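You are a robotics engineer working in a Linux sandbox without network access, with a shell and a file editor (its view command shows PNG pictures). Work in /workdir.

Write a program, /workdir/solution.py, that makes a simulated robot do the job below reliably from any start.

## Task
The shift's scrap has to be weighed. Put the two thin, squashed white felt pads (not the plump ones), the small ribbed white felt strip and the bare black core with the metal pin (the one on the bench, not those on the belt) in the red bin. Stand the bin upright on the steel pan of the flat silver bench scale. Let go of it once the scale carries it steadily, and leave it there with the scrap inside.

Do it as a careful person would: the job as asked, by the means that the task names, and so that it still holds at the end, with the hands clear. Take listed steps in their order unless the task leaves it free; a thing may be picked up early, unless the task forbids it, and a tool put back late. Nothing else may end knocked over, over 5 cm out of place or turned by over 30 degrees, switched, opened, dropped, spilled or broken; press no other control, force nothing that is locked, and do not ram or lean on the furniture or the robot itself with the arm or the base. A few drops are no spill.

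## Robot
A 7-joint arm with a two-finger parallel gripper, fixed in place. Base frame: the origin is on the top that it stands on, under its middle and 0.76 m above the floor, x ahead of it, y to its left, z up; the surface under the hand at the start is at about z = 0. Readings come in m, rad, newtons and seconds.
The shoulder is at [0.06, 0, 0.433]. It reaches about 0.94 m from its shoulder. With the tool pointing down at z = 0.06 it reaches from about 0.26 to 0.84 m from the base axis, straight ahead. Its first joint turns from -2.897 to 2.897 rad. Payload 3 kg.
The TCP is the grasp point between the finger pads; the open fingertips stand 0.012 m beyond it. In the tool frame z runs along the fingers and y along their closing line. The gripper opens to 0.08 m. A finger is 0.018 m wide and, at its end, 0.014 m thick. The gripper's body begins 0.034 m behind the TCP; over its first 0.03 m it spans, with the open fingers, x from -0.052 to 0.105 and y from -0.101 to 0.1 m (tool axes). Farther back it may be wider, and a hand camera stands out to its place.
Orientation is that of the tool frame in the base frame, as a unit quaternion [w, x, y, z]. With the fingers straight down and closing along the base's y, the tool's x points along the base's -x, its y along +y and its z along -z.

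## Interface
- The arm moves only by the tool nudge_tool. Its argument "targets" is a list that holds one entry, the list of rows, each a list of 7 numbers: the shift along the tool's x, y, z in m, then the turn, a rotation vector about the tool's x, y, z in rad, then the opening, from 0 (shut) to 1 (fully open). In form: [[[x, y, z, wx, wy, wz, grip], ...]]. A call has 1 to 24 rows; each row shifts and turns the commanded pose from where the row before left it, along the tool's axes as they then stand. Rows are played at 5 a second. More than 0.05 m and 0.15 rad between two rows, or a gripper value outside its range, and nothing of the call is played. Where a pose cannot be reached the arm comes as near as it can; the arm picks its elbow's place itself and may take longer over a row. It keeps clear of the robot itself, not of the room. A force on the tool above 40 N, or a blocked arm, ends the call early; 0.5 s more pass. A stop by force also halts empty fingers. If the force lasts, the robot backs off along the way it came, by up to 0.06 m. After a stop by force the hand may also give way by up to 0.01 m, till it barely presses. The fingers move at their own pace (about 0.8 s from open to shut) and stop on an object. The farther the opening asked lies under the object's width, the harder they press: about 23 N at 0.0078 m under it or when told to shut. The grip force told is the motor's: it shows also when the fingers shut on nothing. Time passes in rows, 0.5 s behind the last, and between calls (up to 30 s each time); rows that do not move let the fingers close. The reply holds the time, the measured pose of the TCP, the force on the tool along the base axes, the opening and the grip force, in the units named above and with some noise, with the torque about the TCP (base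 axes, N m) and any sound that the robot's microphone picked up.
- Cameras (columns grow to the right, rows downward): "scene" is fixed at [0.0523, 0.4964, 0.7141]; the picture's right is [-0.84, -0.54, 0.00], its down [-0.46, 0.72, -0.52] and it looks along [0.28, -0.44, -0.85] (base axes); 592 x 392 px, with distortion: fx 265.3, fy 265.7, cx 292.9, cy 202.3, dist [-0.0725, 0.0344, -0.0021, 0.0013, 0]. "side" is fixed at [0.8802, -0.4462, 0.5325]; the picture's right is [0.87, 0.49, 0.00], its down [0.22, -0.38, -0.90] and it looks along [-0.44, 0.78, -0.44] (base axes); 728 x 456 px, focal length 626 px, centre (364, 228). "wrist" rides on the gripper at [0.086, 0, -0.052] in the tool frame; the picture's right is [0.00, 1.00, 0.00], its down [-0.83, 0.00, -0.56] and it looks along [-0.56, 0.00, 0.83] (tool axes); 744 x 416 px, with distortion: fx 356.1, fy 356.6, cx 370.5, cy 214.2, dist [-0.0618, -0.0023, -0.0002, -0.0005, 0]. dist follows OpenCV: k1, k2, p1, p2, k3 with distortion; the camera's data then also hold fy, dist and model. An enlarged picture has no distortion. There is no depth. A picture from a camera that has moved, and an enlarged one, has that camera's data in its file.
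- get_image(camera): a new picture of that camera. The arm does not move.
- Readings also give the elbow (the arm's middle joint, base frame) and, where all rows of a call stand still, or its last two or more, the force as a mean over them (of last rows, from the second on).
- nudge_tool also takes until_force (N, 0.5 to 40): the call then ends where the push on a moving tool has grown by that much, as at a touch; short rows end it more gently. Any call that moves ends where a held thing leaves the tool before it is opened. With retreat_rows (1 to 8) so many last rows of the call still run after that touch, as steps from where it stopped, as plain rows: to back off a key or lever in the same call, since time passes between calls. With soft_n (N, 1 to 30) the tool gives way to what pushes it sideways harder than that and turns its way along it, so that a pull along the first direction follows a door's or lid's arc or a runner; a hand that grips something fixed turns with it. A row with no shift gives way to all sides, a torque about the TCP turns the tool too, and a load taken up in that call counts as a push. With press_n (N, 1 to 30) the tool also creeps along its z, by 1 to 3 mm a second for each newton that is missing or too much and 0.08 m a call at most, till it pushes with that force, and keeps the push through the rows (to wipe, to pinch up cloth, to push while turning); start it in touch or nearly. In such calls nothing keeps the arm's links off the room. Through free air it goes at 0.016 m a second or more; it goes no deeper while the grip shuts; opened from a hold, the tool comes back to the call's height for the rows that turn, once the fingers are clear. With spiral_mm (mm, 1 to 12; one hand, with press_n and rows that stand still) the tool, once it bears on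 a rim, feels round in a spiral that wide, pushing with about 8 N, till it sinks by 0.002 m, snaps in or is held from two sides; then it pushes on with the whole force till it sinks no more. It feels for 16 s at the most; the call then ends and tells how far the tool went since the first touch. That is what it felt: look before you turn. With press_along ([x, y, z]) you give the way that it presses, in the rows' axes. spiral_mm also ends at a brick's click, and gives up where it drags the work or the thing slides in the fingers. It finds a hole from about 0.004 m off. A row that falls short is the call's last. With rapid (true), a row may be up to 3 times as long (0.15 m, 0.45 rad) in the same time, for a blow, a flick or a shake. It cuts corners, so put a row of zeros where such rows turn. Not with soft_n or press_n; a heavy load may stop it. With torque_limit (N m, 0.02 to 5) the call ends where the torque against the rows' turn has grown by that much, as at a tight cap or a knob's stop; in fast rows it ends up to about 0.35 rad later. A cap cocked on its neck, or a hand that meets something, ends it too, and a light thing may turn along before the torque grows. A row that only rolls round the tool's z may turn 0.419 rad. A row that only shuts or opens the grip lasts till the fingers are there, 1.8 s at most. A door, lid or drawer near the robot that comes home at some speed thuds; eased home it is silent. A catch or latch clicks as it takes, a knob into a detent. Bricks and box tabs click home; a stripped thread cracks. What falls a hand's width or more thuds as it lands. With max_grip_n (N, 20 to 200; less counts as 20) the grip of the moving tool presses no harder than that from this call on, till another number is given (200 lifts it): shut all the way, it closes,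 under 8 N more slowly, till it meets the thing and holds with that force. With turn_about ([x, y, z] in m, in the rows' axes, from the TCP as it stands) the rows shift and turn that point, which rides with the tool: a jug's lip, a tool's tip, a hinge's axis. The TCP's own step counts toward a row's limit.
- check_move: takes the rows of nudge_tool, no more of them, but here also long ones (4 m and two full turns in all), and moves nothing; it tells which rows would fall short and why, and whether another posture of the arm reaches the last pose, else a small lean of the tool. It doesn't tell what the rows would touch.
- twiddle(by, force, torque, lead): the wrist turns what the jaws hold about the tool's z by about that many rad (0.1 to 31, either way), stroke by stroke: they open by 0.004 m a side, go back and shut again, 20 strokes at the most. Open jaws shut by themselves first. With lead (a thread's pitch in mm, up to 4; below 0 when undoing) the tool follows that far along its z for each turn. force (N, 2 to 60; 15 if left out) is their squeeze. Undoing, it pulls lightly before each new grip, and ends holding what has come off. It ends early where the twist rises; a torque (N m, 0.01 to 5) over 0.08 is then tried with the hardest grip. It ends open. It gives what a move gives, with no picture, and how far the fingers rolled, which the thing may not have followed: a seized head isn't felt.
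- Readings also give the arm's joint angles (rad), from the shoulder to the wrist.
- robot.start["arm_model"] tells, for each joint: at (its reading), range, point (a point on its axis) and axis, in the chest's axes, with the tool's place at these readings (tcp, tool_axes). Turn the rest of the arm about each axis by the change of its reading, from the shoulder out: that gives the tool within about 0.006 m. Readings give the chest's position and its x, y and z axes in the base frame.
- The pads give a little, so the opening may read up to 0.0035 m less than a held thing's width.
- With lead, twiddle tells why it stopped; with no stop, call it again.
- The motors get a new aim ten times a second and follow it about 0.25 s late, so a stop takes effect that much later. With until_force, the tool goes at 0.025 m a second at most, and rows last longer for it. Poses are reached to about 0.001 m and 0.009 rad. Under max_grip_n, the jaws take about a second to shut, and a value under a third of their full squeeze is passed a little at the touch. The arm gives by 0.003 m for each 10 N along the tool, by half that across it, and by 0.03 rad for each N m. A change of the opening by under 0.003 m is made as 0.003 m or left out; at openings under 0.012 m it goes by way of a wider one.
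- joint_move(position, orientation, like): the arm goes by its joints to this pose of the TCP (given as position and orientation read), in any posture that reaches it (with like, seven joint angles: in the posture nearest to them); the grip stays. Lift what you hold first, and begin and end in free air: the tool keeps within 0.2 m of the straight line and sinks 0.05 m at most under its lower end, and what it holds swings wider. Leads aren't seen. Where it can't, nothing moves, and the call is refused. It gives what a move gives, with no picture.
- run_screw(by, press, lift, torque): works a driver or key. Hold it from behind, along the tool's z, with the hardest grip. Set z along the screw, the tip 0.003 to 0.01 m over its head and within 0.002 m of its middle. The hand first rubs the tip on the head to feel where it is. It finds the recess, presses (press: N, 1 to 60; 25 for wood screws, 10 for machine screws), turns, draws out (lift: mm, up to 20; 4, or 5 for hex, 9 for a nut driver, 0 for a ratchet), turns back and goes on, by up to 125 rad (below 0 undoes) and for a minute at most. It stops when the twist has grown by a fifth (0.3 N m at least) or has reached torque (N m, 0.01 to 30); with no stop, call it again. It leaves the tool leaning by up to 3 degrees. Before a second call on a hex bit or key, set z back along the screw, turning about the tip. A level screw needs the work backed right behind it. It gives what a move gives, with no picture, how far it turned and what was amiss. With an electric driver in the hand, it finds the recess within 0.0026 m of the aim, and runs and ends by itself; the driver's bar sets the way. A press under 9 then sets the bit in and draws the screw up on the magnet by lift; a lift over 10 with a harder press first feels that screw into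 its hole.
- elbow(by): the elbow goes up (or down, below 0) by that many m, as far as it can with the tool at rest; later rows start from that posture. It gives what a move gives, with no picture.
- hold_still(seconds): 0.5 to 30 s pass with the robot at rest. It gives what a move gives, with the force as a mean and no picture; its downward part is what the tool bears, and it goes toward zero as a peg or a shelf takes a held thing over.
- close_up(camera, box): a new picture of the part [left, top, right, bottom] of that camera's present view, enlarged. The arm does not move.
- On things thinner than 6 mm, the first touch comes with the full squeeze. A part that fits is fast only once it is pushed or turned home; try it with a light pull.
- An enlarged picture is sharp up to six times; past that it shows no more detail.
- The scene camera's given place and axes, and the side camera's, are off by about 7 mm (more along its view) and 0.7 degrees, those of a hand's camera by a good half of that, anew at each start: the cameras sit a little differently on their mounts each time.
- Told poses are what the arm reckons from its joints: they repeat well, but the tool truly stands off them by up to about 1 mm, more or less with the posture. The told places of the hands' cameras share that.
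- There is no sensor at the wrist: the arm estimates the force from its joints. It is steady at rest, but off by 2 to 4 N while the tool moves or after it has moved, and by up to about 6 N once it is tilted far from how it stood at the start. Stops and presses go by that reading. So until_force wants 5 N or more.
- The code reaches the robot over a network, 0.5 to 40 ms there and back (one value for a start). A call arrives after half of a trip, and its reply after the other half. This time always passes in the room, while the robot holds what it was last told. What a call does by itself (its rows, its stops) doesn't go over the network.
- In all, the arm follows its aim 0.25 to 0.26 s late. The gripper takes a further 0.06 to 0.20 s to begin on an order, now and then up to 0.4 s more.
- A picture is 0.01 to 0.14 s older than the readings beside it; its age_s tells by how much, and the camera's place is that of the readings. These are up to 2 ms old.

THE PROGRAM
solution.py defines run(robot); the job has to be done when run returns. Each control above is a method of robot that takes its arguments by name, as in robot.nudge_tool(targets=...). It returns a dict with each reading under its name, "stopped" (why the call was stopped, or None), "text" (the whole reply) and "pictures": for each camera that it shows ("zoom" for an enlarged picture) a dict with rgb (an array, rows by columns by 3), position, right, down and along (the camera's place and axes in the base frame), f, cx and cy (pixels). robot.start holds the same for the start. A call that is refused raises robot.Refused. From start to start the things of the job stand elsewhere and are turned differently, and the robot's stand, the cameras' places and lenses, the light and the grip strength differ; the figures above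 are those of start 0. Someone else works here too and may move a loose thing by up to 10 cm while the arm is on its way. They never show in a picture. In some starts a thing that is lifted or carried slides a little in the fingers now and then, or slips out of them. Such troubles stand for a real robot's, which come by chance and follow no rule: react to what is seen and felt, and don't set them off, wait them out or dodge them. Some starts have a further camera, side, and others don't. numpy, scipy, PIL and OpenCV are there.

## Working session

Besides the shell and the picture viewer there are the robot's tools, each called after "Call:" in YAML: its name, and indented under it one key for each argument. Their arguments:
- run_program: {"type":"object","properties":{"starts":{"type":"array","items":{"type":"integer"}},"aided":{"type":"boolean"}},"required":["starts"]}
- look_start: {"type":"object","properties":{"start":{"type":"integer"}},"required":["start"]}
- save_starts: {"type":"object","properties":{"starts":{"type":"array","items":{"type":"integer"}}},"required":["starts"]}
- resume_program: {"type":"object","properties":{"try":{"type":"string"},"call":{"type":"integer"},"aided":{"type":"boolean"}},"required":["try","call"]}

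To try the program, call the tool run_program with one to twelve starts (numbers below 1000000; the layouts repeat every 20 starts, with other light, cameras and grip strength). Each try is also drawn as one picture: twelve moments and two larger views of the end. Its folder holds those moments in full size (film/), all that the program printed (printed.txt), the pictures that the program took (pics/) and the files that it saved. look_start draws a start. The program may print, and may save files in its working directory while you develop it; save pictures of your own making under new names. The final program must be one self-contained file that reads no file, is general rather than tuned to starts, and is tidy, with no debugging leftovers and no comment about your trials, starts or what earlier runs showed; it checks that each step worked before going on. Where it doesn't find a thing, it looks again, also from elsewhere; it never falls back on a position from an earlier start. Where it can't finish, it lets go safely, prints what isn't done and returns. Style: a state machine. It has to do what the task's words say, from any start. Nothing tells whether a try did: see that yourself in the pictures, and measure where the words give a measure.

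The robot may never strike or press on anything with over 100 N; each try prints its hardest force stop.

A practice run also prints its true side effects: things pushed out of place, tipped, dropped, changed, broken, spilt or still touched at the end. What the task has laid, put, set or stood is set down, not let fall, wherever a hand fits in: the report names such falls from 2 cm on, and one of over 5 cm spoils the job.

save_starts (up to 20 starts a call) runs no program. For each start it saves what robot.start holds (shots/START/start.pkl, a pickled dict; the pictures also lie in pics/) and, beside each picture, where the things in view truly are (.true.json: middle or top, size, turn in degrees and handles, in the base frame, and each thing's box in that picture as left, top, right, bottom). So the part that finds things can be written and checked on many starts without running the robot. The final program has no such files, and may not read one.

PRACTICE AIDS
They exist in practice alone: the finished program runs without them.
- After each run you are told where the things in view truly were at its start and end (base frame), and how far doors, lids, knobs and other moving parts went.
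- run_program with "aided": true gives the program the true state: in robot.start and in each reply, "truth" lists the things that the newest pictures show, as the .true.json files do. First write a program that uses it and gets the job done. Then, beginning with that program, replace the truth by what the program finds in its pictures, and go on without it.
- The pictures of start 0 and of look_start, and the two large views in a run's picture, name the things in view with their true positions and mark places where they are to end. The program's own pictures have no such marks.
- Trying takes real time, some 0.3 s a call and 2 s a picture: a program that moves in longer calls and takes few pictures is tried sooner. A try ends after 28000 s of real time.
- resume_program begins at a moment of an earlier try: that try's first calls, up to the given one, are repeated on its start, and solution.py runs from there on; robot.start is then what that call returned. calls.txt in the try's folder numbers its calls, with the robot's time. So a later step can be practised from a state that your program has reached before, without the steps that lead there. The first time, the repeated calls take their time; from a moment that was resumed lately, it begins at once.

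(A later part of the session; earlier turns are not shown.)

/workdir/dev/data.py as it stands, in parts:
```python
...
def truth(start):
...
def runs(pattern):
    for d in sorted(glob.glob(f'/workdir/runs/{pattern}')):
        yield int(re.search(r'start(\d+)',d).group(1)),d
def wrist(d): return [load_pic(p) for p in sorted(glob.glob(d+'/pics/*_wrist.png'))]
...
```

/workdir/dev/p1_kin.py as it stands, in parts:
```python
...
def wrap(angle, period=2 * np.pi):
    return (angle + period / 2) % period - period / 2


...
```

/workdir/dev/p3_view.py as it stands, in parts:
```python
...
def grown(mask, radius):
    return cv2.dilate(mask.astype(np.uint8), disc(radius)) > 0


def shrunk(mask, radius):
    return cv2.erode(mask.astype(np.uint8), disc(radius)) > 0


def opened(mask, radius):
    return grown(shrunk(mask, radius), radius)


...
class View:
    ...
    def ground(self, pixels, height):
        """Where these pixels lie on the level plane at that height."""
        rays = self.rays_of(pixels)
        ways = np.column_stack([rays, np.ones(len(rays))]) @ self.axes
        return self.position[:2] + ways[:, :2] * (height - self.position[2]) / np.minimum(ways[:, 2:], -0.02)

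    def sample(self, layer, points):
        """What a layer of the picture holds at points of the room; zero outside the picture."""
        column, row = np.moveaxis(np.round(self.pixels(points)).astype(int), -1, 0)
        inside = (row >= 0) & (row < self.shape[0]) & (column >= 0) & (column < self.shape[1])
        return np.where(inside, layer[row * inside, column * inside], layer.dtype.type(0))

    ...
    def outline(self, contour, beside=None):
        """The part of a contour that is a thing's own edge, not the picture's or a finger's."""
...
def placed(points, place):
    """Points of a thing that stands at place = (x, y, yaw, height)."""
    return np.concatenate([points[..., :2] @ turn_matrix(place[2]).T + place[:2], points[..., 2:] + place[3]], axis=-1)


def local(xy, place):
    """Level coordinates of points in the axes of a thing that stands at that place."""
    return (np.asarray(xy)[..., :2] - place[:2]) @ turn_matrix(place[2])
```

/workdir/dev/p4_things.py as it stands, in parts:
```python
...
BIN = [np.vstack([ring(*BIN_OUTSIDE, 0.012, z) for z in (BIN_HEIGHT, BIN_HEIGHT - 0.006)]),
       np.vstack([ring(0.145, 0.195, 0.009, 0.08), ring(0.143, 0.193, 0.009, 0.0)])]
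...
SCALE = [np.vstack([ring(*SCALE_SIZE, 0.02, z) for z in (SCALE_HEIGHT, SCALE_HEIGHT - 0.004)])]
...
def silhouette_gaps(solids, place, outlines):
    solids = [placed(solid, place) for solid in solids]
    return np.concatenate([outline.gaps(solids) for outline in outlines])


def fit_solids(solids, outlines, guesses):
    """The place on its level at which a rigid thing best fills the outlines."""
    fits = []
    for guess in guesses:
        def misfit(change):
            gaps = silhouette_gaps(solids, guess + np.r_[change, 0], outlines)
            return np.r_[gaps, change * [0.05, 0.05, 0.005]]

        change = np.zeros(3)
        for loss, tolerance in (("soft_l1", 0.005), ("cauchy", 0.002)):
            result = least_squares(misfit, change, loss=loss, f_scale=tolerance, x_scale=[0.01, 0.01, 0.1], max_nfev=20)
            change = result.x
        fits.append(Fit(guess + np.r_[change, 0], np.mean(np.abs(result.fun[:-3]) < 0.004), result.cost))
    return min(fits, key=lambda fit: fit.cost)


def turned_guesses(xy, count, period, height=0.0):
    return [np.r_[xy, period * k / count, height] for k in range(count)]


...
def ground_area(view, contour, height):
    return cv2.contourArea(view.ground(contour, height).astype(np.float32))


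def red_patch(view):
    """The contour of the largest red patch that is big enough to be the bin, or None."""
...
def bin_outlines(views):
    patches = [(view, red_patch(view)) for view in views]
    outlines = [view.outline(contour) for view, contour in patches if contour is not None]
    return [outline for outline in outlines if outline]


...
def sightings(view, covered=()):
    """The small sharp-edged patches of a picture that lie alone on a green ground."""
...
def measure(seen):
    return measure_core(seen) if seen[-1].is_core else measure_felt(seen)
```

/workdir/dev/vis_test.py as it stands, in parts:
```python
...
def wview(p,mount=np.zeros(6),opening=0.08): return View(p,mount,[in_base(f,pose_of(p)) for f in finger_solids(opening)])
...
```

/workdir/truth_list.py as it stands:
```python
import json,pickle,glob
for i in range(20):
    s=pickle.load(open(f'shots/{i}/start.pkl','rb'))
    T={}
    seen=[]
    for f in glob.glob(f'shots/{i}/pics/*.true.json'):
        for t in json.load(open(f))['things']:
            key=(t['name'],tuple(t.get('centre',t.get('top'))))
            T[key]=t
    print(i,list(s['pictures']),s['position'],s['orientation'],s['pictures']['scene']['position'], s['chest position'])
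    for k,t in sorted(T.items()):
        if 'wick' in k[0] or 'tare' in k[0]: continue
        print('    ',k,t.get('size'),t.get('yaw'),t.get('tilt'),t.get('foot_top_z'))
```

View /tmp/m.png

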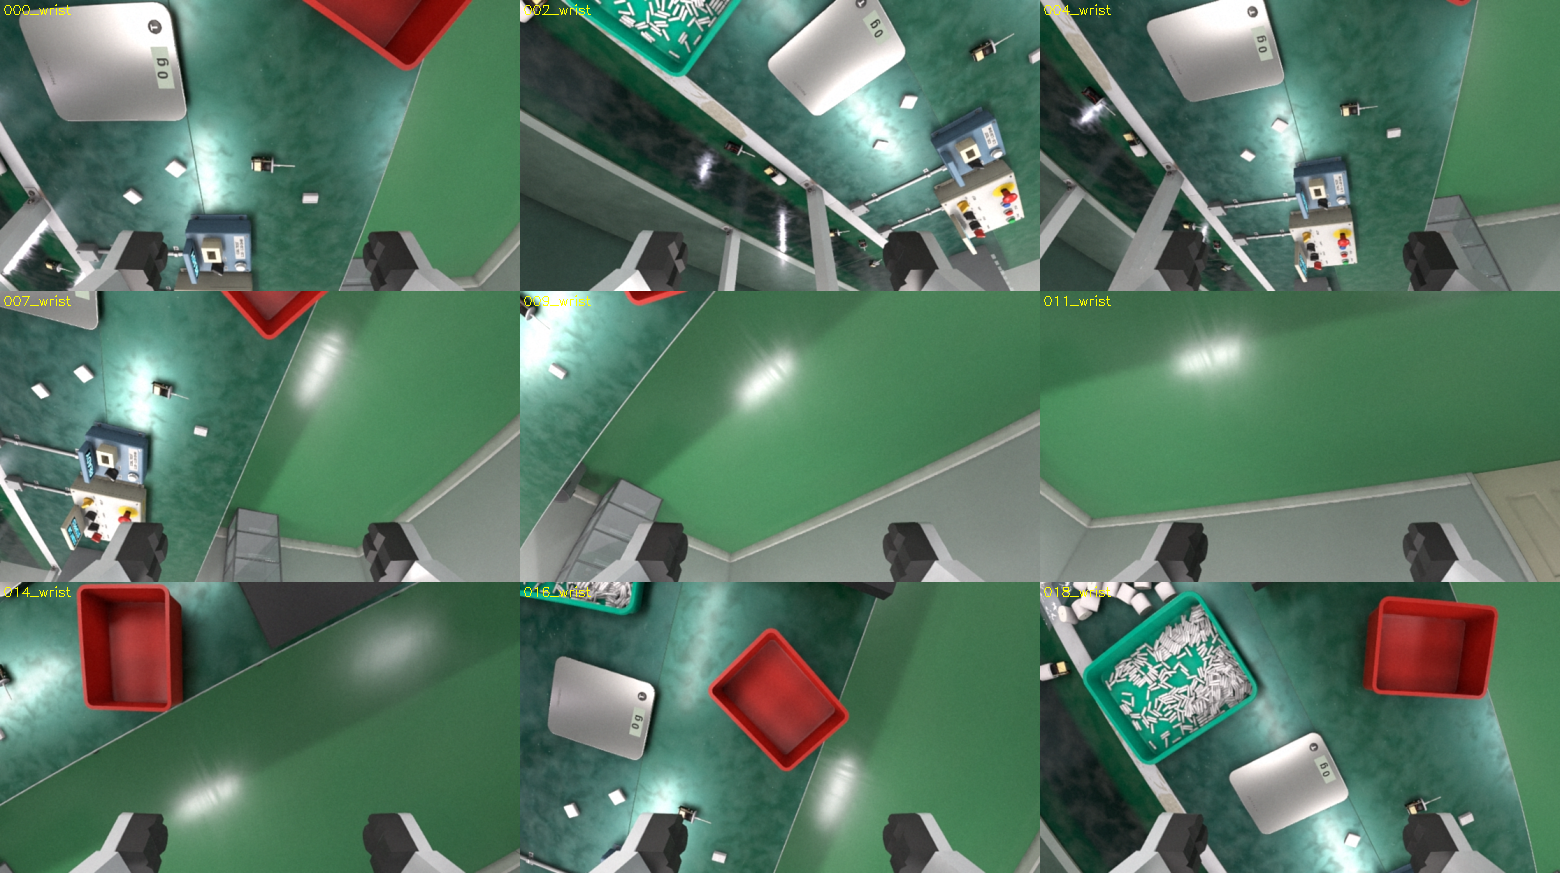

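```bash
cd /workdir; cat > /tmp/t.py <<'E'
import sys; sys.path.insert(0,'dev')
from vis_test import *
for n,d in runs('004_start21'):
    T=truth(n); views=[wview(p) for p in wrist(d)[1:]]
    print(T['bin'])
    for v in views:
        c=red_patch(v)
        if c is None: print(None); continue
        o=v.outline(c)
        g=silhouette_gaps(BIN,np.r_[T['bin'],0],[o]) if o else None
        print(len(c),ground_area(v,c,0.05),o and len(o.rays),v.ground(c,0.05).mean(0), None if g is None else np.percentile(g,[10,50,90]).round(4))
    print(fit_solids(BIN,bin_outlines(views),turned_guesses(T['bin'][:2],4,np.pi)))
E
python /tmp/t.py; head -30 runs/004_start21/printed.txt
```

```text
[0.368      0.101      2.63544717]
None
None
None
None
None
591 0.042739503640941076 197 [0.37508429 0.09100398] [0.0022 0.0031 0.0043]
441 0.039038374383077376 147 [0.36884279 0.10391511] [0.0018 0.0036 0.0051]
583 0.04112658822190275 195 [0.37071542 0.11608788] [-0.0005  0.0034  0.007 ]
Fit(place=array([0.3664263 , 0.10343479, 2.62356748, 0.        ]), support=np.float64(0.5528756957328386), cost=np.float64(0.001361644313553168))
[ True] True [-0.73 -0.54 -0.    2.62  0.    0.93  0.  ] [-0.714 -0.545 -0.017  2.62  -0.007  0.923  0.005] None 1.9
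[ True] True [-0.47 -0.4  -0.    2.41  0.    1.51  0.  ] [-0.449 -0.398 -0.014  2.417 -0.007  1.506  0.01 ] None 17.1
[[-0.5, 0.3, 0.1], [-0.2, 0.6, 0.0], [-0.0, 0.5, 0.0], [0.2, 0.8, 0.1], [-0.1, 0.8, -0.5], [0.7, 0.7, -0.2], [0.6, 0.7, -0.2], [0.1, 1.0, -0.4]]
```

```bash
cd /workdir; sed -i 's/np.mean(np.abs(result.fun\[:-3\]) < 0.004)/np.mean(np.abs(result.fun[:-3]) < 0.006)/' dev/p4_things.py; python dev/vis_test.py; cat > dev/scrap_test.py <<'E'
import sys; sys.path.insert(0,'dev')
from vis_test import *
for n,d in runs(sys.argv[1]):
    T=truth(n); m,b,s=pickle.load(open(d+'/fit.pkl','rb'))
    views=[wview(p,m) for p in wrist(d)[1:]]
    t=time.time()
    seen=[x for v in views for x in sightings(v,[placed(np.vstack(BIN),b),placed(SCALE[0],s)])]
    groups=[]
    for x in seen:
        for g in groups:
            if np.linalg.norm(g[0].xy-x.xy)<0.025: g.append(x); break
        else: groups.append([x])
    print(n,round(time.time()-t,1))
    tr=[(k,np.array(t['centre'][:2]),t) for k in ('crushed pad','ribbed felt strip','core with a torn wire') for t in T[k]]
    for g in groups:
        g.sort(key=lambda x:(x.whole,-np.linalg.norm(x.outline.view.position-np.r_[x.xy,0])))
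        sc=measure(g[-3:])
        k,c,t=min(tr,key=lambda e:np.linalg.norm(e[1]-sc.place[:2]))
        e=np.linalg.norm(c-sc.place[:2])
        print('  ',sc.name,len(g),sum(x.whole for x in g),sc.place[:2].round(3),(sc.size*1000).round(0),round(sc.misfit,2),(k[:7],((sc.place[:2]-c)*1000).round(0),round(np.degrees(wrap(sc.place[2]-np.radians(t['yaw']),np.pi/2)))) if e<0.03 else ('FALSE',local(sc.place,s).round(2)))
E
python dev/scrap_test.py '00[45]_*'
```

```text
[[-0.0505      0.03182693  0.10064434]
 [ 0.05075     0.03182693  0.10064434]]
21 bin [-1.6  2.4 -0.7] [-1.7 -0.3 -0.4] scale [ 0.2 -0.1  0.1] dm [-0.1  1.7 -0.1 -2.1 -0.2 -0.3] True 1.1
26 bin [-6.7 -3.4 -1.5] [-0.2  0.3 -0.6] scale [-0.  -0.6 -0.2] dm [ 1.  -0.8  0.2  2.1  1.7  0. ] True 2.4
27 bin [ 1.9 -3.4 -0. ] [ 0.7  0.6 -0.2] scale [ 0.5 -0.5  0. ] dm [-0.2 -0.9 -0.4  2.8 -0.2  0.4] True 3.4
32 bin [ 1.9 -9.  -0.2] [ 3.5 -2.1  0.3] scale [ 3.  -1.3  0.2] dm [-0.6  0.9 -0.4  3.2 -1.8  0.8] True 1.9
38 bin [-3.6 -2.2 -0.7] [-0.8 -0.3  0.7] scale [0.8 0.  0.3] dm [-0.5 -1.2 -0.2  1.7 -2.   0.9] True 1.4
39 bin [ 0.1  4.  -0.6] [ 0.8 -1.1 -0.4] scale [ 0.4 -0.2  0.3] dm [-0.6  1.   0.2 -2.1 -2.   0.6] True 1.3
22 bin [ 1.8  0.4 -0. ] [-0.7  3.1  0.2] scale [-0.   0.4  0.1] dm [ 0.6  0.2 -0.1  0.5 -0.8  1.5] True 1.4
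28 bin [-1.9 -1.9 -1.4] [ 0.4 -0.5  0.1] scale [ 1.1 -1.2 -0. ] dm [-0.9  0.7  0.4 -0.8 -0.2 -1.3] True 2.0
31 bin [ 5.8 -2.1 -0.6] [3.3 1.9 0.8] scale [2.1 0.1 0.1] dm [ 0.5  1.  -1.2  1.9  2.4 -0.9] True 1.9
33 bin [-2.1 -6.1  0. ] [-0.4  0.7  0.3] scale [-1.1  0.1  0.4] dm [ 0.5 -1.5  0.5  1.3 -0.5  0.9] True 1.9
21 0.3
   strip 4 2 [ 0.306 -0.366] [96.  4. 19.] 9.48 ('FALSE', array([0.19, 0.12]))
   core 1 0 [ 0.045 -0.613] [28. 42. 19.] 0.57 ('FALSE', array([0.46, 0.36]))
   pad 5 5 [ 0.186 -0.456] [  0. 123.  31.] 13.33 ('FALSE', array([0.31, 0.21]))
   core 4 3 [ 0.683 -0.017] [28. 42. 19.] 0.74 ('core wi', array([  3., -16.]), 7)
   strip 5 5 [ 0.695 -0.182] [29. 25. 10.] 0.59 ('crushed', array([4., 2.]), 3)
   core 2 2 [ 0.292 -0.644] [28. 42. 19.] 1.29 ('FALSE', array([0.21, 0.39]))
   strip 6 4 [0.771 0.081] [17. 28.  9.] 0.61 ('ribbed ', array([1., 1.]), 0)
   strip 1 0 [ 0.224 -0.429] [14. 26.  9.] 1.2 ('FALSE', array([0.28, 0.18]))
   core 1 0 [ 0.528 -0.577] [28. 42. 19.] 0.47 ('FALSE', array([-0.03,  0.33]))
   core 2 1 [ 1.204 -0.592] [28. 42. 19.] 0.9 ('FALSE', array([-0.7 ,  0.34]))
   strip 4 4 [ 0.766 -0.288] [32. 16. 15.] 1.14 ('crushed', array([0., 1.]), 6)
   strip 1 0 [ 0.29  -0.349] [11. 25. 14.] 1.27 ('FALSE', array([0.21, 0.1 ]))
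   strip 2 1 [ 1.425 -0.64 ] [22. 35. 12.] 0.87 ('FALSE', array([-0.92,  0.39]))
   strip 1 1 [ 0.932 -0.069] [73. 23. 13.] 6.24 ('FALSE', array([-0.43, -0.18]))
   strip 2 0 [ 0.951 -0.323] [191.   0.  20.] 23.1 ('FALSE', array([-0.45,  0.07]))
   pad 2 0 [0.647 0.222] [  0. 521. 100.] 70.9 ('FALSE', array([-0.15, -0.47]))
   pad 1 0 [0.199 0.223] [101.  43.  37.] 10.88 ('FALSE', array([ 0.3 , -0.47]))
   core 1 0 [0.106 0.22 ] [28. 42. 19.] 1.16 ('FALSE', array([ 0.39, -0.47]))
   pad 1 0 [ 0.038 -0.284] [28. 28. 11.] 0.34 ('FALSE', array([0.46, 0.03]))
   pad 1 0 [ 0.607 -0.517] [62. 32. 11.] 4.54 ('FALSE', array([-0.11,  0.27]))
   core 1 0 [ 0.41  -0.599] [28. 42. 19.] 0.95 ('FALSE', array([0.09, 0.35]))
26 0.3
   core 1 0 [-0.135 -1.36 ] [28. 42. 19.] 1.85 ('FALSE', array([ 0.76, -0.48]))
   core 5 4 [ 0.117 -0.421] [28. 42. 19.] 0.44 ('core wi', array([17., -1.]), -1)
   pad 6 5 [ 0.285 -0.411] [30. 30.  5.] 0.94 ('crushed', array([ 2., -2.]), 0)
   pad 3 1 [ 0.306 -1.239] [38. 56.  1.] 4.14 ('FALSE', array([ 0.64, -0.04]))
   strip 3 3 [ 0.575 -0.889] [18. 67.  1.] 5.45 ('FALSE', array([0.29, 0.23]))
   pad 5 4 [ 0.389 -0.335] [27. 30.  9.] 0.66 ('crushed', array([ 0., -1.]), 1)
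   strip 1 0 [ 0.669 -0.564] [22. 13. 10.] 1.65 ('FALSE', array([-0.04,  0.32]))
   core 2 2 [ 0.718 -0.048] [28. 42. 19.] 0.46 ('FALSE', array([-0.55,  0.37]))
   core 2 1 [0.683 0.105] [28. 42. 19.] 1.0 ('FALSE', array([-0.71,  0.33]))
   core 1 0 [ 0.109 -0.101] [28. 42. 19.] 0.55 ('FALSE', array([-0.5 , -0.24]))
   core 2 2 [ 0.223 -0.143] [28. 42. 19.] 1.6 ('FALSE', array([-0.46, -0.13]))
   strip 3 3 [ 0.019 -0.331] [29. 20.  8.] 0.27 ('ribbed ', array([-1., -1.]), 0)
   core 1 0 [0.755 0.069] [28. 42. 19.] 1.1 ('FALSE', array([-0.67,  0.4 ]))
   core 1 0 [ 0.743 -0.824] [28. 42. 19.] 0.13 ('FALSE', array([0.22, 0.39]))
   pad 1 1 [ 0.247 -0.214] [48. 58. 14.] 4.78 ('FALSE', array([-0.39, -0.1 ]))
   strip 2 1 [ 0.179 -0.205] [91. 23.  1.] 8.84 ('FALSE', array([-0.39, -0.17]))
27 0.3
   strip 3 2 [ 0.304 -1.126] [24. 29. 13.] 0.76 ('FALSE', array([ 0.63, -0.05]))
   strip 2 2 [ 0.353 -1.281] [20. 30. 13.] 0.59 ('FALSE', array([0.78, 0.  ]))
   strip 1 0 [ 0.371 -1.024] [45. 17. 13.] 2.21 ('FALSE', array([0.52, 0.02]))
   strip 3 3 [ 0.573 -0.79 ] [66. 11.  1.] 5.4 ('FALSE', array([0.29, 0.22]))
   strip 3 3 [ 0.527 -0.865] [24. 72.  0.] 6.08 ('FALSE', array([0.36, 0.18]))
   pad 1 1 [ 0.751 -0.237] [82. 28.  9.] 7.42 ('FALSE', array([-0.26,  0.4 ]))
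   core 3 1 [ 0.668 -0.479] [28. 42. 19.] 0.61 ('FALSE', array([-0.02,  0.32]))
   core 1 1 [ 0.761 -0.147] [28. 42. 19.] 2.46 ('FALSE', array([-0.35,  0.41]))
   strip 3 2 [ 0.39  -0.235] [26. 29.  6.] 0.8 ('crushed', array([ 1., -1.]), -1)
   core 2 2 [0.717 0.05 ] [28. 42. 19.] 0.71 ('FALSE', array([-0.55,  0.37]))
   core 2 1 [0.684 0.205] [28. 42. 19.] 1.24 ('FALSE', array([-0.71,  0.33]))
   pad 1 1 [ 0.473 -0.84 ] [33. 13. 31.] 0.54 ('FALSE', array([0.34, 0.12]))
   core 2 0 [0.773 0.137] [28. 42. 19.] 1.91 ('FALSE', array([-0.64,  0.42]))
   core 1 0 [ 0.113 -0.097] [28. 42. 19.] 0.33 ('FALSE', array([-0.4 , -0.24]))
   core 3 3 [ 0.118 -0.322] [28. 42. 19.] 0.48 ('core wi', array([18., -2.]), -3)
   pad 3 3 [ 0.283 -0.31 ] [27. 27. 10.] 0.71 ('crushed', array([ 0., -1.]), 0)
   strip 3 3 [ 0.019 -0.23 ] [28. 19.  9.] 0.45 ('ribbed ', array([-1., -0.]), 0)
   core 1 0 [ 0.66  -0.342] [28. 42. 19.] 1.27 ('FALSE', array([-0.16,  0.31]))
32 0.4
   strip 6 4 [ 0.748 -0.236] [26. 25.  8.] 0.76 ('crushed', array([ 7., -3.]), 1)
   strip 3 3 [ 0.825 -0.341] [28. 21.  8.] 0.37 ('crushed', array([ 9., -2.]), 1)
   strip 4 4 [ 0.241 -0.531] [12. 33.  5.] 1.52 ('FALSE', array([0.31, 0.23]))
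   strip 4 4 [ 0.283 -0.5  ] [28.  0. 28.] 1.62 ('FALSE', array([0.27, 0.2 ]))
   strip 2 2 [ 0.34  -0.441] [42.  3. 11.] 2.41 ('FALSE', array([0.21, 0.14]))
   core 2 2 [ 1.272 -0.649] [28. 42. 19.] 1.02 ('FALSE', array([-0.72,  0.35]))
   core 3 0 [ 0.582 -0.63 ] [28. 42. 19.] 0.67 ('FALSE', array([-0.03,  0.33]))
   pad 4 3 [ 0.205 -0.437] [87.  0. 89.] 11.81 ('FALSE', array([0.35, 0.13]))
   pad 1 0 [ 0.181 -0.393] [34. 53.  8.] 3.32 ('FALSE', array([0.37, 0.09]))
   pad 1 1 [ 0.474 -0.729] [17. 48. 64.] 5.52 ('FALSE', array([0.08, 0.43]))
   pad 1 0 [ 0.793 -0.733] [37.  1. 32.] 1.91 ('FALSE', array([-0.24,  0.43]))
   strip 2 2 [ 1.501 -0.698] [21. 37.  6.] 1.06 ('FALSE', array([-0.95,  0.4 ]))
   pad 1 0 [ 0.113 -0.578] [38. 33.  0.] 2.07 ('FALSE', array([0.44, 0.28]))
   core 7 7 [ 0.729 -0.068] [28. 42. 19.] 0.99 ('core wi', array([ -1., -18.]), -3)
   core 1 0 [ 0.102 -0.634] [28. 42. 19.] 0.3 ('FALSE', array([0.45, 0.33]))
   strip 5 3 [0.825 0.03 ] [27. 16.  8.] 0.89 ('ribbed ', array([5., 0.]), -1)
   strip 2 2 [ 0.995 -0.127] [78. 17.  5.] 6.85 ('FALSE', array([-0.44, -0.17]))
   strip 1 0 [ 1.03  -0.333] [60.  0.  6.] 4.91 ('FALSE', array([-0.48,  0.03]))
   core 1 0 [ 0.109 -0.098] [28. 42. 19.] 0.46 ('FALSE', array([ 0.44, -0.2 ]))
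   pad 1 1 [-0.081 -0.308] [26. 29. 14.] 0.66 ('FALSE', array([0.63, 0.01]))
   pad 1 1 [-0.067 -0.254] [29. 26. 13.] 0.68 ('FALSE', array([ 0.62, -0.05]))
   pad 1 1 [-0.095 -0.349] [30. 27. 12.] 0.46 ('FALSE', array([0.65, 0.05]))
   pad 1 1 [-0.181 -0.338] [31. 28. 12.] 0.38 ('FALSE', array([0.73, 0.03]))
   pad 1 1 [-0.136 -0.32 ] [26. 29. 13.] 0.58 ('FALSE', array([0.69, 0.02]))
   pad 1 1 [-0.042 -0.338] [31. 28. 11.] 0.33 ('FALSE', array([0.6 , 0.04]))
   pad 1 1 [-0.033 -0.291] [28. 29. 11.] 0.4 ('FALSE', array([ 0.59, -0.01]))
38 0.4
   strip 7 7 [-0.174 -0.548] [ 0. 71. 25.] 6.02 ('FALSE', array([0.29, 0.21]))
   strip 3 3 [-0.07 -0.55] [41.  1. 12.] 2.36 ('FALSE', array([0.21, 0.14]))
   core 3 1 [-0.032 -0.851] [28. 42. 19.] 0.76 ('FALSE', array([-0.03,  0.32]))
   pad 1 0 [-0.037 -0.272] [393.  38.  15.] 51.88 ('FALSE', array([ 0.38, -0.08]))
   pad 3 3 [-0.174 -0.45 ] [ 2. 89. 71.] 10.31 ('FALSE', array([0.36, 0.14]))
   strip 4 4 [ 0.47  -0.562] [43. 10. 15.] 2.0 ('core wi', array([-11., -10.]), -2)
   strip 4 3 [ 0.601 -0.555] [27. 16.  8.] 0.83 ('ribbed ', array([0., 4.]), -1)
   strip 4 4 [ 0.339 -0.818] [28. 19.  9.] 0.34 ('crushed', array([ 2., -2.]), 1)
   pad 1 0 [ 0.457 -0.938] [ 32. 195.  14.] 23.52 ('FALSE', array([-0.44,  0.04]))
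   pad 1 0 [-0.106 -0.27 ] [359. 307. 129.] 63.67 ('FALSE', array([ 0.43, -0.04]))
   strip 5 4 [ 0.361 -0.691] [27. 24.  9.] 0.63 ('crushed', array([ 2., -2.]), -1)
   strip 1 0 [-0.149 -0.563] [18. 11.  8.] 2.23 ('FALSE', array([0.26, 0.2 ]))
   core 1 1 [-0.1   -0.966] [28. 42. 19.] 0.66 ('FALSE', array([-0.06,  0.45]))
   core 1 1 [ 0.431 -1.334] [28. 42. 19.] 0.91 ('FALSE', array([-0.7 ,  0.34]))
   strip 1 0 [ 0.444 -1.753] [ 5. 55.  9.] 4.02 ('FALSE', array([-1.  ,  0.63]))
   strip 2 2 [ 0.557 -1.528] [24. 34.  9.] 0.7 ('FALSE', array([-0.92,  0.39]))
   pad 1 1 [ 0.435 -0.521] [29. 29. 12.] 0.26 ('FALSE', array([-0.13, -0.24]))
   strip 2 1 [ 0.603 -0.793] [19. 79.  5.] 6.97 ('FALSE', array([-0.44, -0.16]))
   strip 1 0 [ 0.011 -0.454] [17. 28. 14.] 0.93 ('FALSE', array([0.22, 0.01]))
   core 1 0 [ 0.119 -0.099] [28. 42. 19.] 0.79 ('FALSE', array([ 0.39, -0.32]))
   pad 1 0 [-0.32 -0.48] [28. 28. 11.] 0.42 ('FALSE', array([0.44, 0.26]))
   strip 1 1 [-0.075 -0.387] [11. 15.  5.] 2.64 ('FALSE', array([0.33, 0.03]))
   strip 1 0 [ 0.38  -0.624] [23. 91. 14.] 8.81 ('FALSE', array([-0.16, -0.13]))
   strip 3 3 [-0.258 -0.151] [68. 22. 16.] 5.54 ('FALSE', array([ 0.63, -0.01]))
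   strip 1 0 [-0.778 -0.543] [23. 95. 10.] 9.34 ('FALSE', array([0.72, 0.63]))
   pad 1 1 [-0.37  -0.057] [28. 26. 14.] 0.61 ('FALSE', array([ 0.77, -0.  ]))
   pad 1 1 [-0.228 -0.131] [29. 28. 13.] 0.39 ('FALSE', array([ 0.62, -0.05]))
   pad 1 1 [-0.367 -0.11 ] [27. 31. 12.] 0.43 ('FALSE', array([0.73, 0.03]))
   pad 1 1 [-0.323 -0.129] [27. 29. 12.] 0.42 ('FALSE', array([0.69, 0.02]))
   pad 1 1 [-0.229 -0.181] [29. 29. 12.] 0.23 ('FALSE', array([ 0.58, -0.01]))
   pad 1 1 [-0.269 -0.208] [28. 31. 12.] 0.31 ('FALSE', array([0.59, 0.03]))
   strip 1 0 [ 0.52 -0.93] [28. 40.  1.] 2.18 ('FALSE', array([-0.47, -0.01]))
39 0.4
   strip 5 5 [-0.175 -0.551] [ 6. 71. 15.] 5.92 ('FALSE', array([0.29, 0.21]))
   strip 5 4 [-0.07 -0.55] [42.  2. 12.] 2.38 ('FALSE', array([0.21, 0.14]))
   core 2 0 [-0.032 -0.853] [28. 42. 19.] 0.51 ('FALSE', array([-0.03,  0.33]))
   strip 4 3 [ 0.339 -0.818] [21. 28.  9.] 0.26 ('crushed', array([ 2., -2.]), -1)
   pad 1 1 [-0.169 -0.448] [82.  0. 87.] 11.17 ('FALSE', array([0.35, 0.13]))
   core 5 5 [ 0.466 -0.56 ] [28. 42. 19.] 0.98 ('core wi', array([-15.,  -8.]), -6)
   strip 5 3 [ 0.602 -0.558] [28. 16.  9.] 0.77 ('ribbed ', array([1., 1.]), -1)
   core 1 0 [ 0.436 -1.345] [28. 42. 19.] 1.01 ('FALSE', array([-0.71,  0.35]))
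   pad 6 4 [ 0.362 -0.696] [30. 37.  0.] 1.98 ('crushed', array([ 3., -7.]), -6)
   pad 1 0 [ 0.477 -0.919] [ 33. 134.  14.] 14.8 ('FALSE', array([-0.44,  0.01]))
   strip 1 0 [-0.034 -0.521] [48.  6. 13.] 2.85 ('FALSE', array([0.21, 0.09]))
   core 1 1 [-0.043 -0.958] [28. 42. 19.] 0.67 ('FALSE', array([-0.09,  0.41]))
   core 1 1 [-0.037 -0.856] [28. 42. 19.] 1.56 ('FALSE', array([-0.03,  0.33]))
   strip 1 1 [ 0.558 -1.53 ] [26. 31.  7.] 0.75 ('FALSE', array([-0.92,  0.39]))
   pad 1 1 [ 0.491 -0.565] [109.   0.  49.] 11.74 ('core wi', array([ 10., -13.]), 11)
   strip 1 0 [ 0.45  -0.993] [  0. 162.   7.] 19.04 ('FALSE', array([-0.47,  0.09]))
   strip 1 0 [ 0.654 -0.86 ] [23. 26.  6.] 0.81 ('FALSE', array([-0.52, -0.15]))
   core 1 0 [ 0.12  -0.102] [28. 42. 19.] 0.7 ('FALSE', array([ 0.39, -0.31]))
   pad 1 0 [-0.319 -0.478] [28. 28. 11.] 0.42 ('FALSE', array([0.44, 0.26]))
   strip 1 1 [-0.155 -0.553] [ 6. 26. 10.] 1.66 ('FALSE', array([0.27, 0.2 ]))
   strip 3 3 [-0.296 -0.168] [71. 22. 16.] 5.94 ('FALSE', array([0.64, 0.02]))
   pad 1 1 [-0.371 -0.056] [30. 27. 13.] 0.42 ('FALSE', array([ 0.77, -0.  ]))
   pad 1 1 [-0.229 -0.13 ] [28. 30. 12.] 0.23 ('FALSE', array([ 0.62, -0.05]))
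   pad 1 1 [-0.368 -0.109] [28. 31. 12.] 0.35 ('FALSE', array([0.73, 0.03]))
   pad 1 1 [-0.324 -0.129] [28. 29. 12.] 0.38 ('FALSE', array([0.69, 0.02]))
   pad 1 1 [-0.229 -0.18 ] [30. 29. 12.] 0.2 ('FALSE', array([ 0.59, -0.01]))
   pad 1 1 [-0.27  -0.207] [28. 31. 12.] 0.31 ('FALSE', array([0.59, 0.03]))
   strip 1 0 [ 0.537 -0.897] [ 0. 69. 11.] 5.82 ('FALSE', array([-0.46, -0.04]))
22 0.2
   core 5 3 [0.424 0.472] [28. 42. 19.] 0.74 ('core wi', array([14., -9.]), 3)
   core 2 2 [0.81  0.086] [28. 42. 19.] 1.1 ('FALSE', array([-0.18,  0.31]))
   strip 3 3 [0.636 0.614] [88. 22.  3.] 8.28 ('FALSE', array([-0.43, -0.18]))
   pad 5 5 [0.549 0.362] [27. 27.  9.] 0.73 ('crushed', array([2., 3.]), 1)
   strip 5 3 [0.417 0.604] [19. 28.  7.] 0.51 ('ribbed ', array([-0.,  3.]), -1)
   strip 5 4 [0.678 0.34 ] [22. 27.  9.] 0.42 ('crushed', array([3., 2.]), 0)
   strip 2 2 [0.69  0.668] [19. 23. 12.] 1.1 ('FALSE', array([-0.51, -0.18]))
   core 3 0 [ 0.71  -0.033] [28. 42. 19.] 0.48 ('FALSE', array([-0.03,  0.33]))
   core 1 1 [1.203 0.434] [28. 42. 19.] 0.95 ('FALSE', array([-0.71,  0.35]))
   strip 1 0 [ 0.739 -0.005] [95. 13. 13.] 9.38 ('FALSE', array([-0.07,  0.33]))
   core 1 1 [1.113 0.31 ] [28. 42. 19.] 0.83 ('FALSE', array([-0.56,  0.37]))
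   strip 2 0 [0.807 0.498] [11. 87.  4.] 8.33 ('FALSE', array([-0.47,  0.02]))
   pad 1 0 [0.692 0.552] [55. 28. 27.] 4.12 ('FALSE', array([-0.43, -0.1 ]))
   core 1 0 [ 0.393 -0.398] [28. 42. 19.] 0.72 ('FALSE', array([0.45, 0.36]))
   pad 1 1 [ 0.405 -0.183] [31. 14. 25.] 0.78 ('FALSE', array([0.29, 0.22]))
   strip 1 0 [ 0.244 -0.081] [12. 24. 12.] 1.53 ('FALSE', array([0.34, 0.03]))
   strip 1 1 [ 0.413 -0.157] [28. 17.  2.] 1.24 ('FALSE', array([0.27, 0.2 ]))
   pad 1 0 [ 0.263 -0.144] [28. 50. 22.] 3.12 ('FALSE', array([0.37, 0.09]))
28 0.2
   core 6 4 [0.57  0.472] [28. 42. 19.] 1.21 ('core wi', array([18., -9.]), -10)
   strip 4 4 [0.693 0.36 ] [25. 23.  8.] 0.78 ('crushed', array([4., 1.]), 0)
   strip 4 4 [0.82  0.338] [20. 26.  9.] 0.54 ('crushed', array([4., 1.]), 1)
   strip 2 2 [ 0.542 -0.2  ] [27.  2. 30.] 1.36 ('FALSE', array([0.31, 0.22]))
   strip 1 1 [ 0.559 -0.151] [21. 10.  7.] 2.09 ('FALSE', array([0.26, 0.2 ]))
   core 1 1 [ 0.851 -0.034] [28. 42. 19.] 0.82 ('FALSE', array([-0.03,  0.32]))
   pad 1 0 [ 0.46  -0.346] [115.  33.   2.] 12.22 ('FALSE', array([0.47, 0.27]))
   pad 1 1 [0.946 0.433] [ 47. 241.  16.] 30.29 ('FALSE', array([-0.42,  0.06]))
   strip 1 1 [0.718 0.378] [89. 20. 14.] 8.52 ('FALSE', array([-0.22, -0.06]))
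   strip 1 0 [ 0.551 -0.071] [ 3. 43. 13.] 2.32 ('FALSE', array([0.21, 0.14]))
   strip 5 4 [0.56  0.601] [16. 27.  7.] 0.89 ('ribbed ', array([1., 0.]), -1)
   strip 2 2 [1.536 0.554] [37. 24. 10.] 1.02 ('FALSE', array([-0.93,  0.39]))
   core 1 1 [1.346 0.43 ] [28. 42. 19.] 1.07 ('FALSE', array([-0.71,  0.35]))
   strip 1 0 [1.116 0.147] [17. 37. 11.] 1.21 ('FALSE', array([-0.34,  0.38]))
   core 1 0 [1.27 0.31] [28. 42. 19.] 0.88 ('FALSE', array([-0.57,  0.38]))
   pad 1 1 [1.014 0.393] [ 29. 100.  12.] 10.05 ('FALSE', array([-0.44,  0.14]))
   pad 1 1 [0.935 0.472] [29. 95. 12.] 9.26 ('FALSE', array([-0.44,  0.02]))
   strip 1 0 [ 0.549 -0.17 ] [59.  2. 18.] 4.34 ('FALSE', array([0.28, 0.21]))
   pad 1 0 [1.042 0.24 ] [116.  28.  11.] 12.22 ('FALSE', array([-0.36,  0.27]))
   strip 1 0 [ 0.463 -0.13 ] [ 6. 26. 14.] 1.25 ('FALSE', array([0.31, 0.12]))
   pad 1 0 [ 0.603 -0.195] [97. 29. 12.] 9.53 ('FALSE', array([0.26, 0.26]))
   pad 1 1 [ 0.455 -0.168] [ 9. 50. 84.] 8.19 ('FALSE', array([0.35, 0.14]))
31 0.2
   core 2 1 [ 0.449 -0.375] [28. 42. 19.] 1.39 ('FALSE', array([0.45, 0.33]))
   pad 4 3 [ 0.476 -0.169] [64.  0. 35.] 5.25 ('FALSE', array([0.28, 0.2 ]))
   core 6 4 [0.497 0.471] [28. 42. 19.] 0.81 ('core wi', array([ 16., -10.]), 7)
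   pad 3 3 [0.623 0.36 ] [26. 27.  9.] 0.75 ('crushed', array([5., 1.]), 1)
   core 3 2 [ 0.669 -0.215] [28. 42. 19.] 1.4 ('FALSE', array([0.18, 0.37]))
   strip 3 3 [ 0.483 -0.072] [42.  9.  0.] 2.74 ('FALSE', array([0.21, 0.14]))
   strip 1 0 [ 0.473 -0.107] [ 4. 40.  9.] 2.35 ('FALSE', array([0.24, 0.16]))
   strip 1 0 [ 0.468 -0.143] [26.  6. 12.] 1.48 ('FALSE', array([0.27, 0.18]))
   core 3 0 [ 0.784 -0.032] [28. 42. 19.] 0.49 ('FALSE', array([-0.03,  0.33]))
   strip 2 2 [0.713 0.622] [92. 23.  0.] 8.88 ('FALSE', array([-0.44, -0.19]))
   strip 4 3 [0.752 0.339] [29. 23.  9.] 0.36 ('crushed', array([6., 1.]), 2)
   strip 6 5 [0.49  0.603] [19. 29.  9.] 0.34 ('ribbed ', array([2., 2.]), 0)
   core 1 1 [1.277 0.435] [28. 42. 19.] 0.92 ('FALSE', array([-0.71,  0.35]))
   core 1 1 [0.885 0.085] [28. 42. 19.] 1.15 ('FALSE', array([-0.18,  0.31]))
   core 1 1 [1.458 0.551] [28. 42. 19.] 0.64 ('FALSE', array([-0.92,  0.39]))
   pad 1 0 [1.15  0.338] [29. 27. 12.] 0.41 ('FALSE', array([-0.55,  0.32]))
   strip 1 0 [0.501 0.489] [ 1. 80. 26.] 7.33 ('core wi', array([20.,  8.]), 42)
   pad 1 0 [0.386 0.719] [348.  27.  16.] 45.39 ('FALSE', array([-0.28, -0.49]))
   strip 1 0 [ 0.5   -0.142] [13. 21.  1.] 2.09 ('FALSE', array([0.25, 0.2 ]))
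   core 1 0 [0.105 0.21 ] [28. 42. 19.] 0.68 ('FALSE', array([ 0.28, -0.33]))
33 0.3
   core 2 1 [ 0.457 -0.4  ] [28. 42. 19.] 1.7 ('FALSE', array([0.46, 0.35]))
   pad 3 3 [0.751 0.341] [32. 36.  1.] 1.84 ('crushed', array([5., 3.]), 4)
   pad 3 3 [0.619 0.36 ] [27. 27.  9.] 0.79 ('crushed', array([1., 1.]), 1)
   core 2 2 [0.878 0.086] [28. 42. 19.] 1.01 ('FALSE', array([-0.18,  0.31]))
   pad 2 1 [ 0.472 -0.181] [33. 10. 35.] 0.91 ('FALSE', array([0.29, 0.21]))
   core 7 6 [0.489 0.465] [28. 42. 19.] 0.88 ('core wi', array([  8., -16.]), -4)
   strip 3 2 [ 0.482 -0.155] [28. 13.  7.] 1.24 ('FALSE', array([0.27, 0.2 ]))
   strip 3 3 [ 0.478 -0.07 ] [ 5. 42. 17.] 1.92 ('FALSE', array([0.21, 0.14]))
   strip 1 0 [ 0.469 -0.108] [38.  5. 12.] 1.83 ('FALSE', array([0.24, 0.16]))
   core 1 1 [0.948 0.041] [28. 42. 19.] 0.92 ('FALSE', array([-0.2 ,  0.39]))
   core 3 0 [ 0.78  -0.031] [28. 42. 19.] 0.44 ('FALSE', array([-0.03,  0.32]))
   strip 6 5 [0.486 0.601] [16. 28.  9.] 0.77 ('ribbed ', array([-2.,  0.]), 1)
   core 1 1 [1.269 0.433] [28. 42. 19.] 0.96 ('FALSE', array([-0.7 ,  0.35]))
   core 1 1 [1.384 0.463] [28. 42. 19.] 1.03 ('FALSE', array([-0.8 ,  0.41]))
   core 2 2 [1.452 0.553] [28. 42. 19.] 0.53 ('FALSE', array([-0.92,  0.39]))
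   core 1 1 [1.184 0.312] [28. 42. 19.] 1.03 ('FALSE', array([-0.56,  0.37]))
   pad 1 0 [0.261 0.551] [139.  37.  12.] 15.56 ('FALSE', array([-0.08, -0.45]))
   core 1 0 [ 0.821 -0.094] [28. 42. 19.] 0.5 ('FALSE', array([-0.01,  0.4 ]))
   strip 1 0 [0.742 0.346] [45. 22. 12.] 2.19 ('crushed', array([-4.,  8.]), 39)
```

```bash
cd /workdir; python truth_list.py 2>/dev/null | sed -n 1,9p | cut -c1-200; cat > dev/p5_terrain.py <<'E'

# ---------------------------------------------------------------- the bench

class Terrain:
    """How high things may stand on the bench, cell by cell.

    Wherever a picture shows green bench or floor, the whole line of sight is free.
    """

    CELL, RANGE = 0.008, 1.1
    LEVELS = (0.0, 0.012, 0.025, 0.045, 0.07, 0.1, 0.13, 0.17, 0.22, 0.28)
    UNSEEN, TALL = 0.15, 2.0
    STAND_MIDDLE, STAND_SIZE, STAND_HEIGHT = np.array([-0.022, 0.048, 0.0]), np.array([0.335, 0.345]), 0.1

    def __init__(self):
        ticks = np.arange(-self.RANGE, self.RANGE, self.CELL)
        self.xy = np.stack(np.meshgrid(ticks, ticks, indexing="ij"), axis=-1)
        self.carved = np.full(self.xy.shape[:2], self.TALL, np.float32)
        self.seen = np.zeros(self.carved.shape, bool)

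    def cells(self, points):
        index = np.round((np.asarray(points)[..., :2] + self.RANGE) / self.CELL).astype(int)
        return tuple(np.moveaxis(np.clip(index, 0, len(self.xy) - 1), -1, 0))

    def footprint(self, place, size, margin=0.0):
        return (np.abs(local(self.xy, place)) < size[:2] / 2 + margin).all(axis=-1)

    def add(self, view):
        green = shrunk(view.green, 1)
        for level in self.LEVELS:
            unsure = np.nonzero(self.carved > level)
            points = np.column_stack([self.xy[unsure], np.full(len(unsure[0]), level)])
            free = view.sample(green | view.red if level > BIN_HEIGHT else green, points)
            self.carved[unsure] = np.where(free, level, self.carved[unsure])
            if level == 0:
                self.seen[unsure] |= view.sample(view.shown, points)

    def clear(self, place, size, margin):
        """Takes the ground under and round a known thing for plain bench."""
        self.carved[self.footprint(place, size, margin)] = 0

    def heights(self, things=()):
        """The height of each cell, with the robot's stand and these (place, size) on it."""
        heights = np.where(self.seen, self.carved, np.minimum(self.carved, self.UNSEEN))
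        beside_stand = self.footprint(self.STAND_MIDDLE, self.STAND_SIZE, 0.08)
        heights[beside_stand] = np.minimum(heights[beside_stand], self.STAND_HEIGHT)
        heights[self.footprint(self.STAND_MIDDLE, self.STAND_SIZE)] = self.STAND_HEIGHT
        for place, size in things:
            inside = self.footprint(place, size)
            heights[inside] = np.maximum(heights[inside], place[3] + size[2])
        return heights

    def bench(self, point):
        """The open ground that hangs together with this point, with the small things on it."""
        _, labels = cv2.connectedComponents(opened(self.carved == 0, 2).astype(np.uint8), connectivity=4)
        return shrunk(grown(labels == labels[self.cells(point)], 5), 5)
E
cat > dev/terr_test.py <<'E'
import sys; sys.path.insert(0,'dev')
from vis_test import *
exec(open('dev/p5_terrain.py').read())
ims=[]
for n,d in runs(sys.argv[1]):
    T=truth(n); m,b,s=pickle.load(open(d+'/fit.pkl','rb'))
    views=[wview(p,m) for p in wrist(d)[1:]]
    t=time.time(); te=Terrain()
    for v in views: te.add(v)
    te.clear(b,BIN_OUTSIDE,0.02); te.clear(s,SCALE_SIZE,0.005)
    H=te.heights(); B=te.bench(b); print(n,round(time.time()-t,2))
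    im=cv2.applyColorMap((np.clip(np.sqrt(H/0.3),0,1)*255).astype(np.uint8),cv2.COLORMAP_JET); im[B]=(im[B]*0.5+np.array([127,127,127])*1.0).astype(np.uint8)
    im=cv2.resize(im,None,fx=2,fy=2,interpolation=cv2.INTER_NEAREST)
    for k in ('crushed pad','ribbed felt strip','core with a torn wire'):
        for t in T[k]:
            i,j=te.cells(np.array(t['centre'])); cv2.circle(im,(int(j*2),int(i*2)),8,(0,0,0),1)
    ims.append(im[::-1,::-1][:400])
while len(ims)%3: ims.append(ims[0]*0)
cv2.imwrite('/tmp/m.png',np.vstack([np.hstack(ims[k:k+3]) for k in range(0,len(ims),3)]))
E
python dev/terr_test.py '004_*'
```

```text
0 ['scene', 'wrist', 'side'] [0.4294, 0.2255, 0.3743] [0.0, 0.0, 1.0, 0.0] [0.0523 0.4964 0.7141] [-0.0002, -0.0, 0.4329]
     ('bench scale', (0.601, 0.177, 0.009)) [0.17, 0.22, 0.018] -135.0 0 [0.0, 0.018]
     ('bench scale pan', (0.614, 0.164, 0.018)) [0.146, 0.14] -135.0 None None
     ('core with a torn wire', (0.552, 0.481, 0.009)) [0.032, 0.018, 0.081] -135.0 86 [-0.003, 0.021]
     ('crushed pad', (0.689, 0.359, 0.006)) [0.031, 0.012, 0.029] -2.0 90 [0.0, 0.012]
     ('crushed pad', (0.816, 0.338, 0.006)) [0.028, 0.012, 0.03] -10.0 90 [0.0, 0.012]
     ('reject bin', (0.322, 0.265, 0.043)) [0.153, 0.203, 0.085] -153.0 0 [0.0, 0.085]
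     ('ribbed felt strip', (0.558, 0.601, 0.005)) [0.021, 0.009, 0.03] -135.0 90 [0.0, 0.009]
1 ['scene', 'wrist', 'side'] [0.4219, -0.2597, 0.3249] [0.0, 0.0, 1.0, 0.0] [ 0.0543 -0.6455  0.5558] [0.0, 0.0, 0.4332]
21 0.58
26 0.88
27 0.79
32 0.69
38 0.67
39 0.67
```

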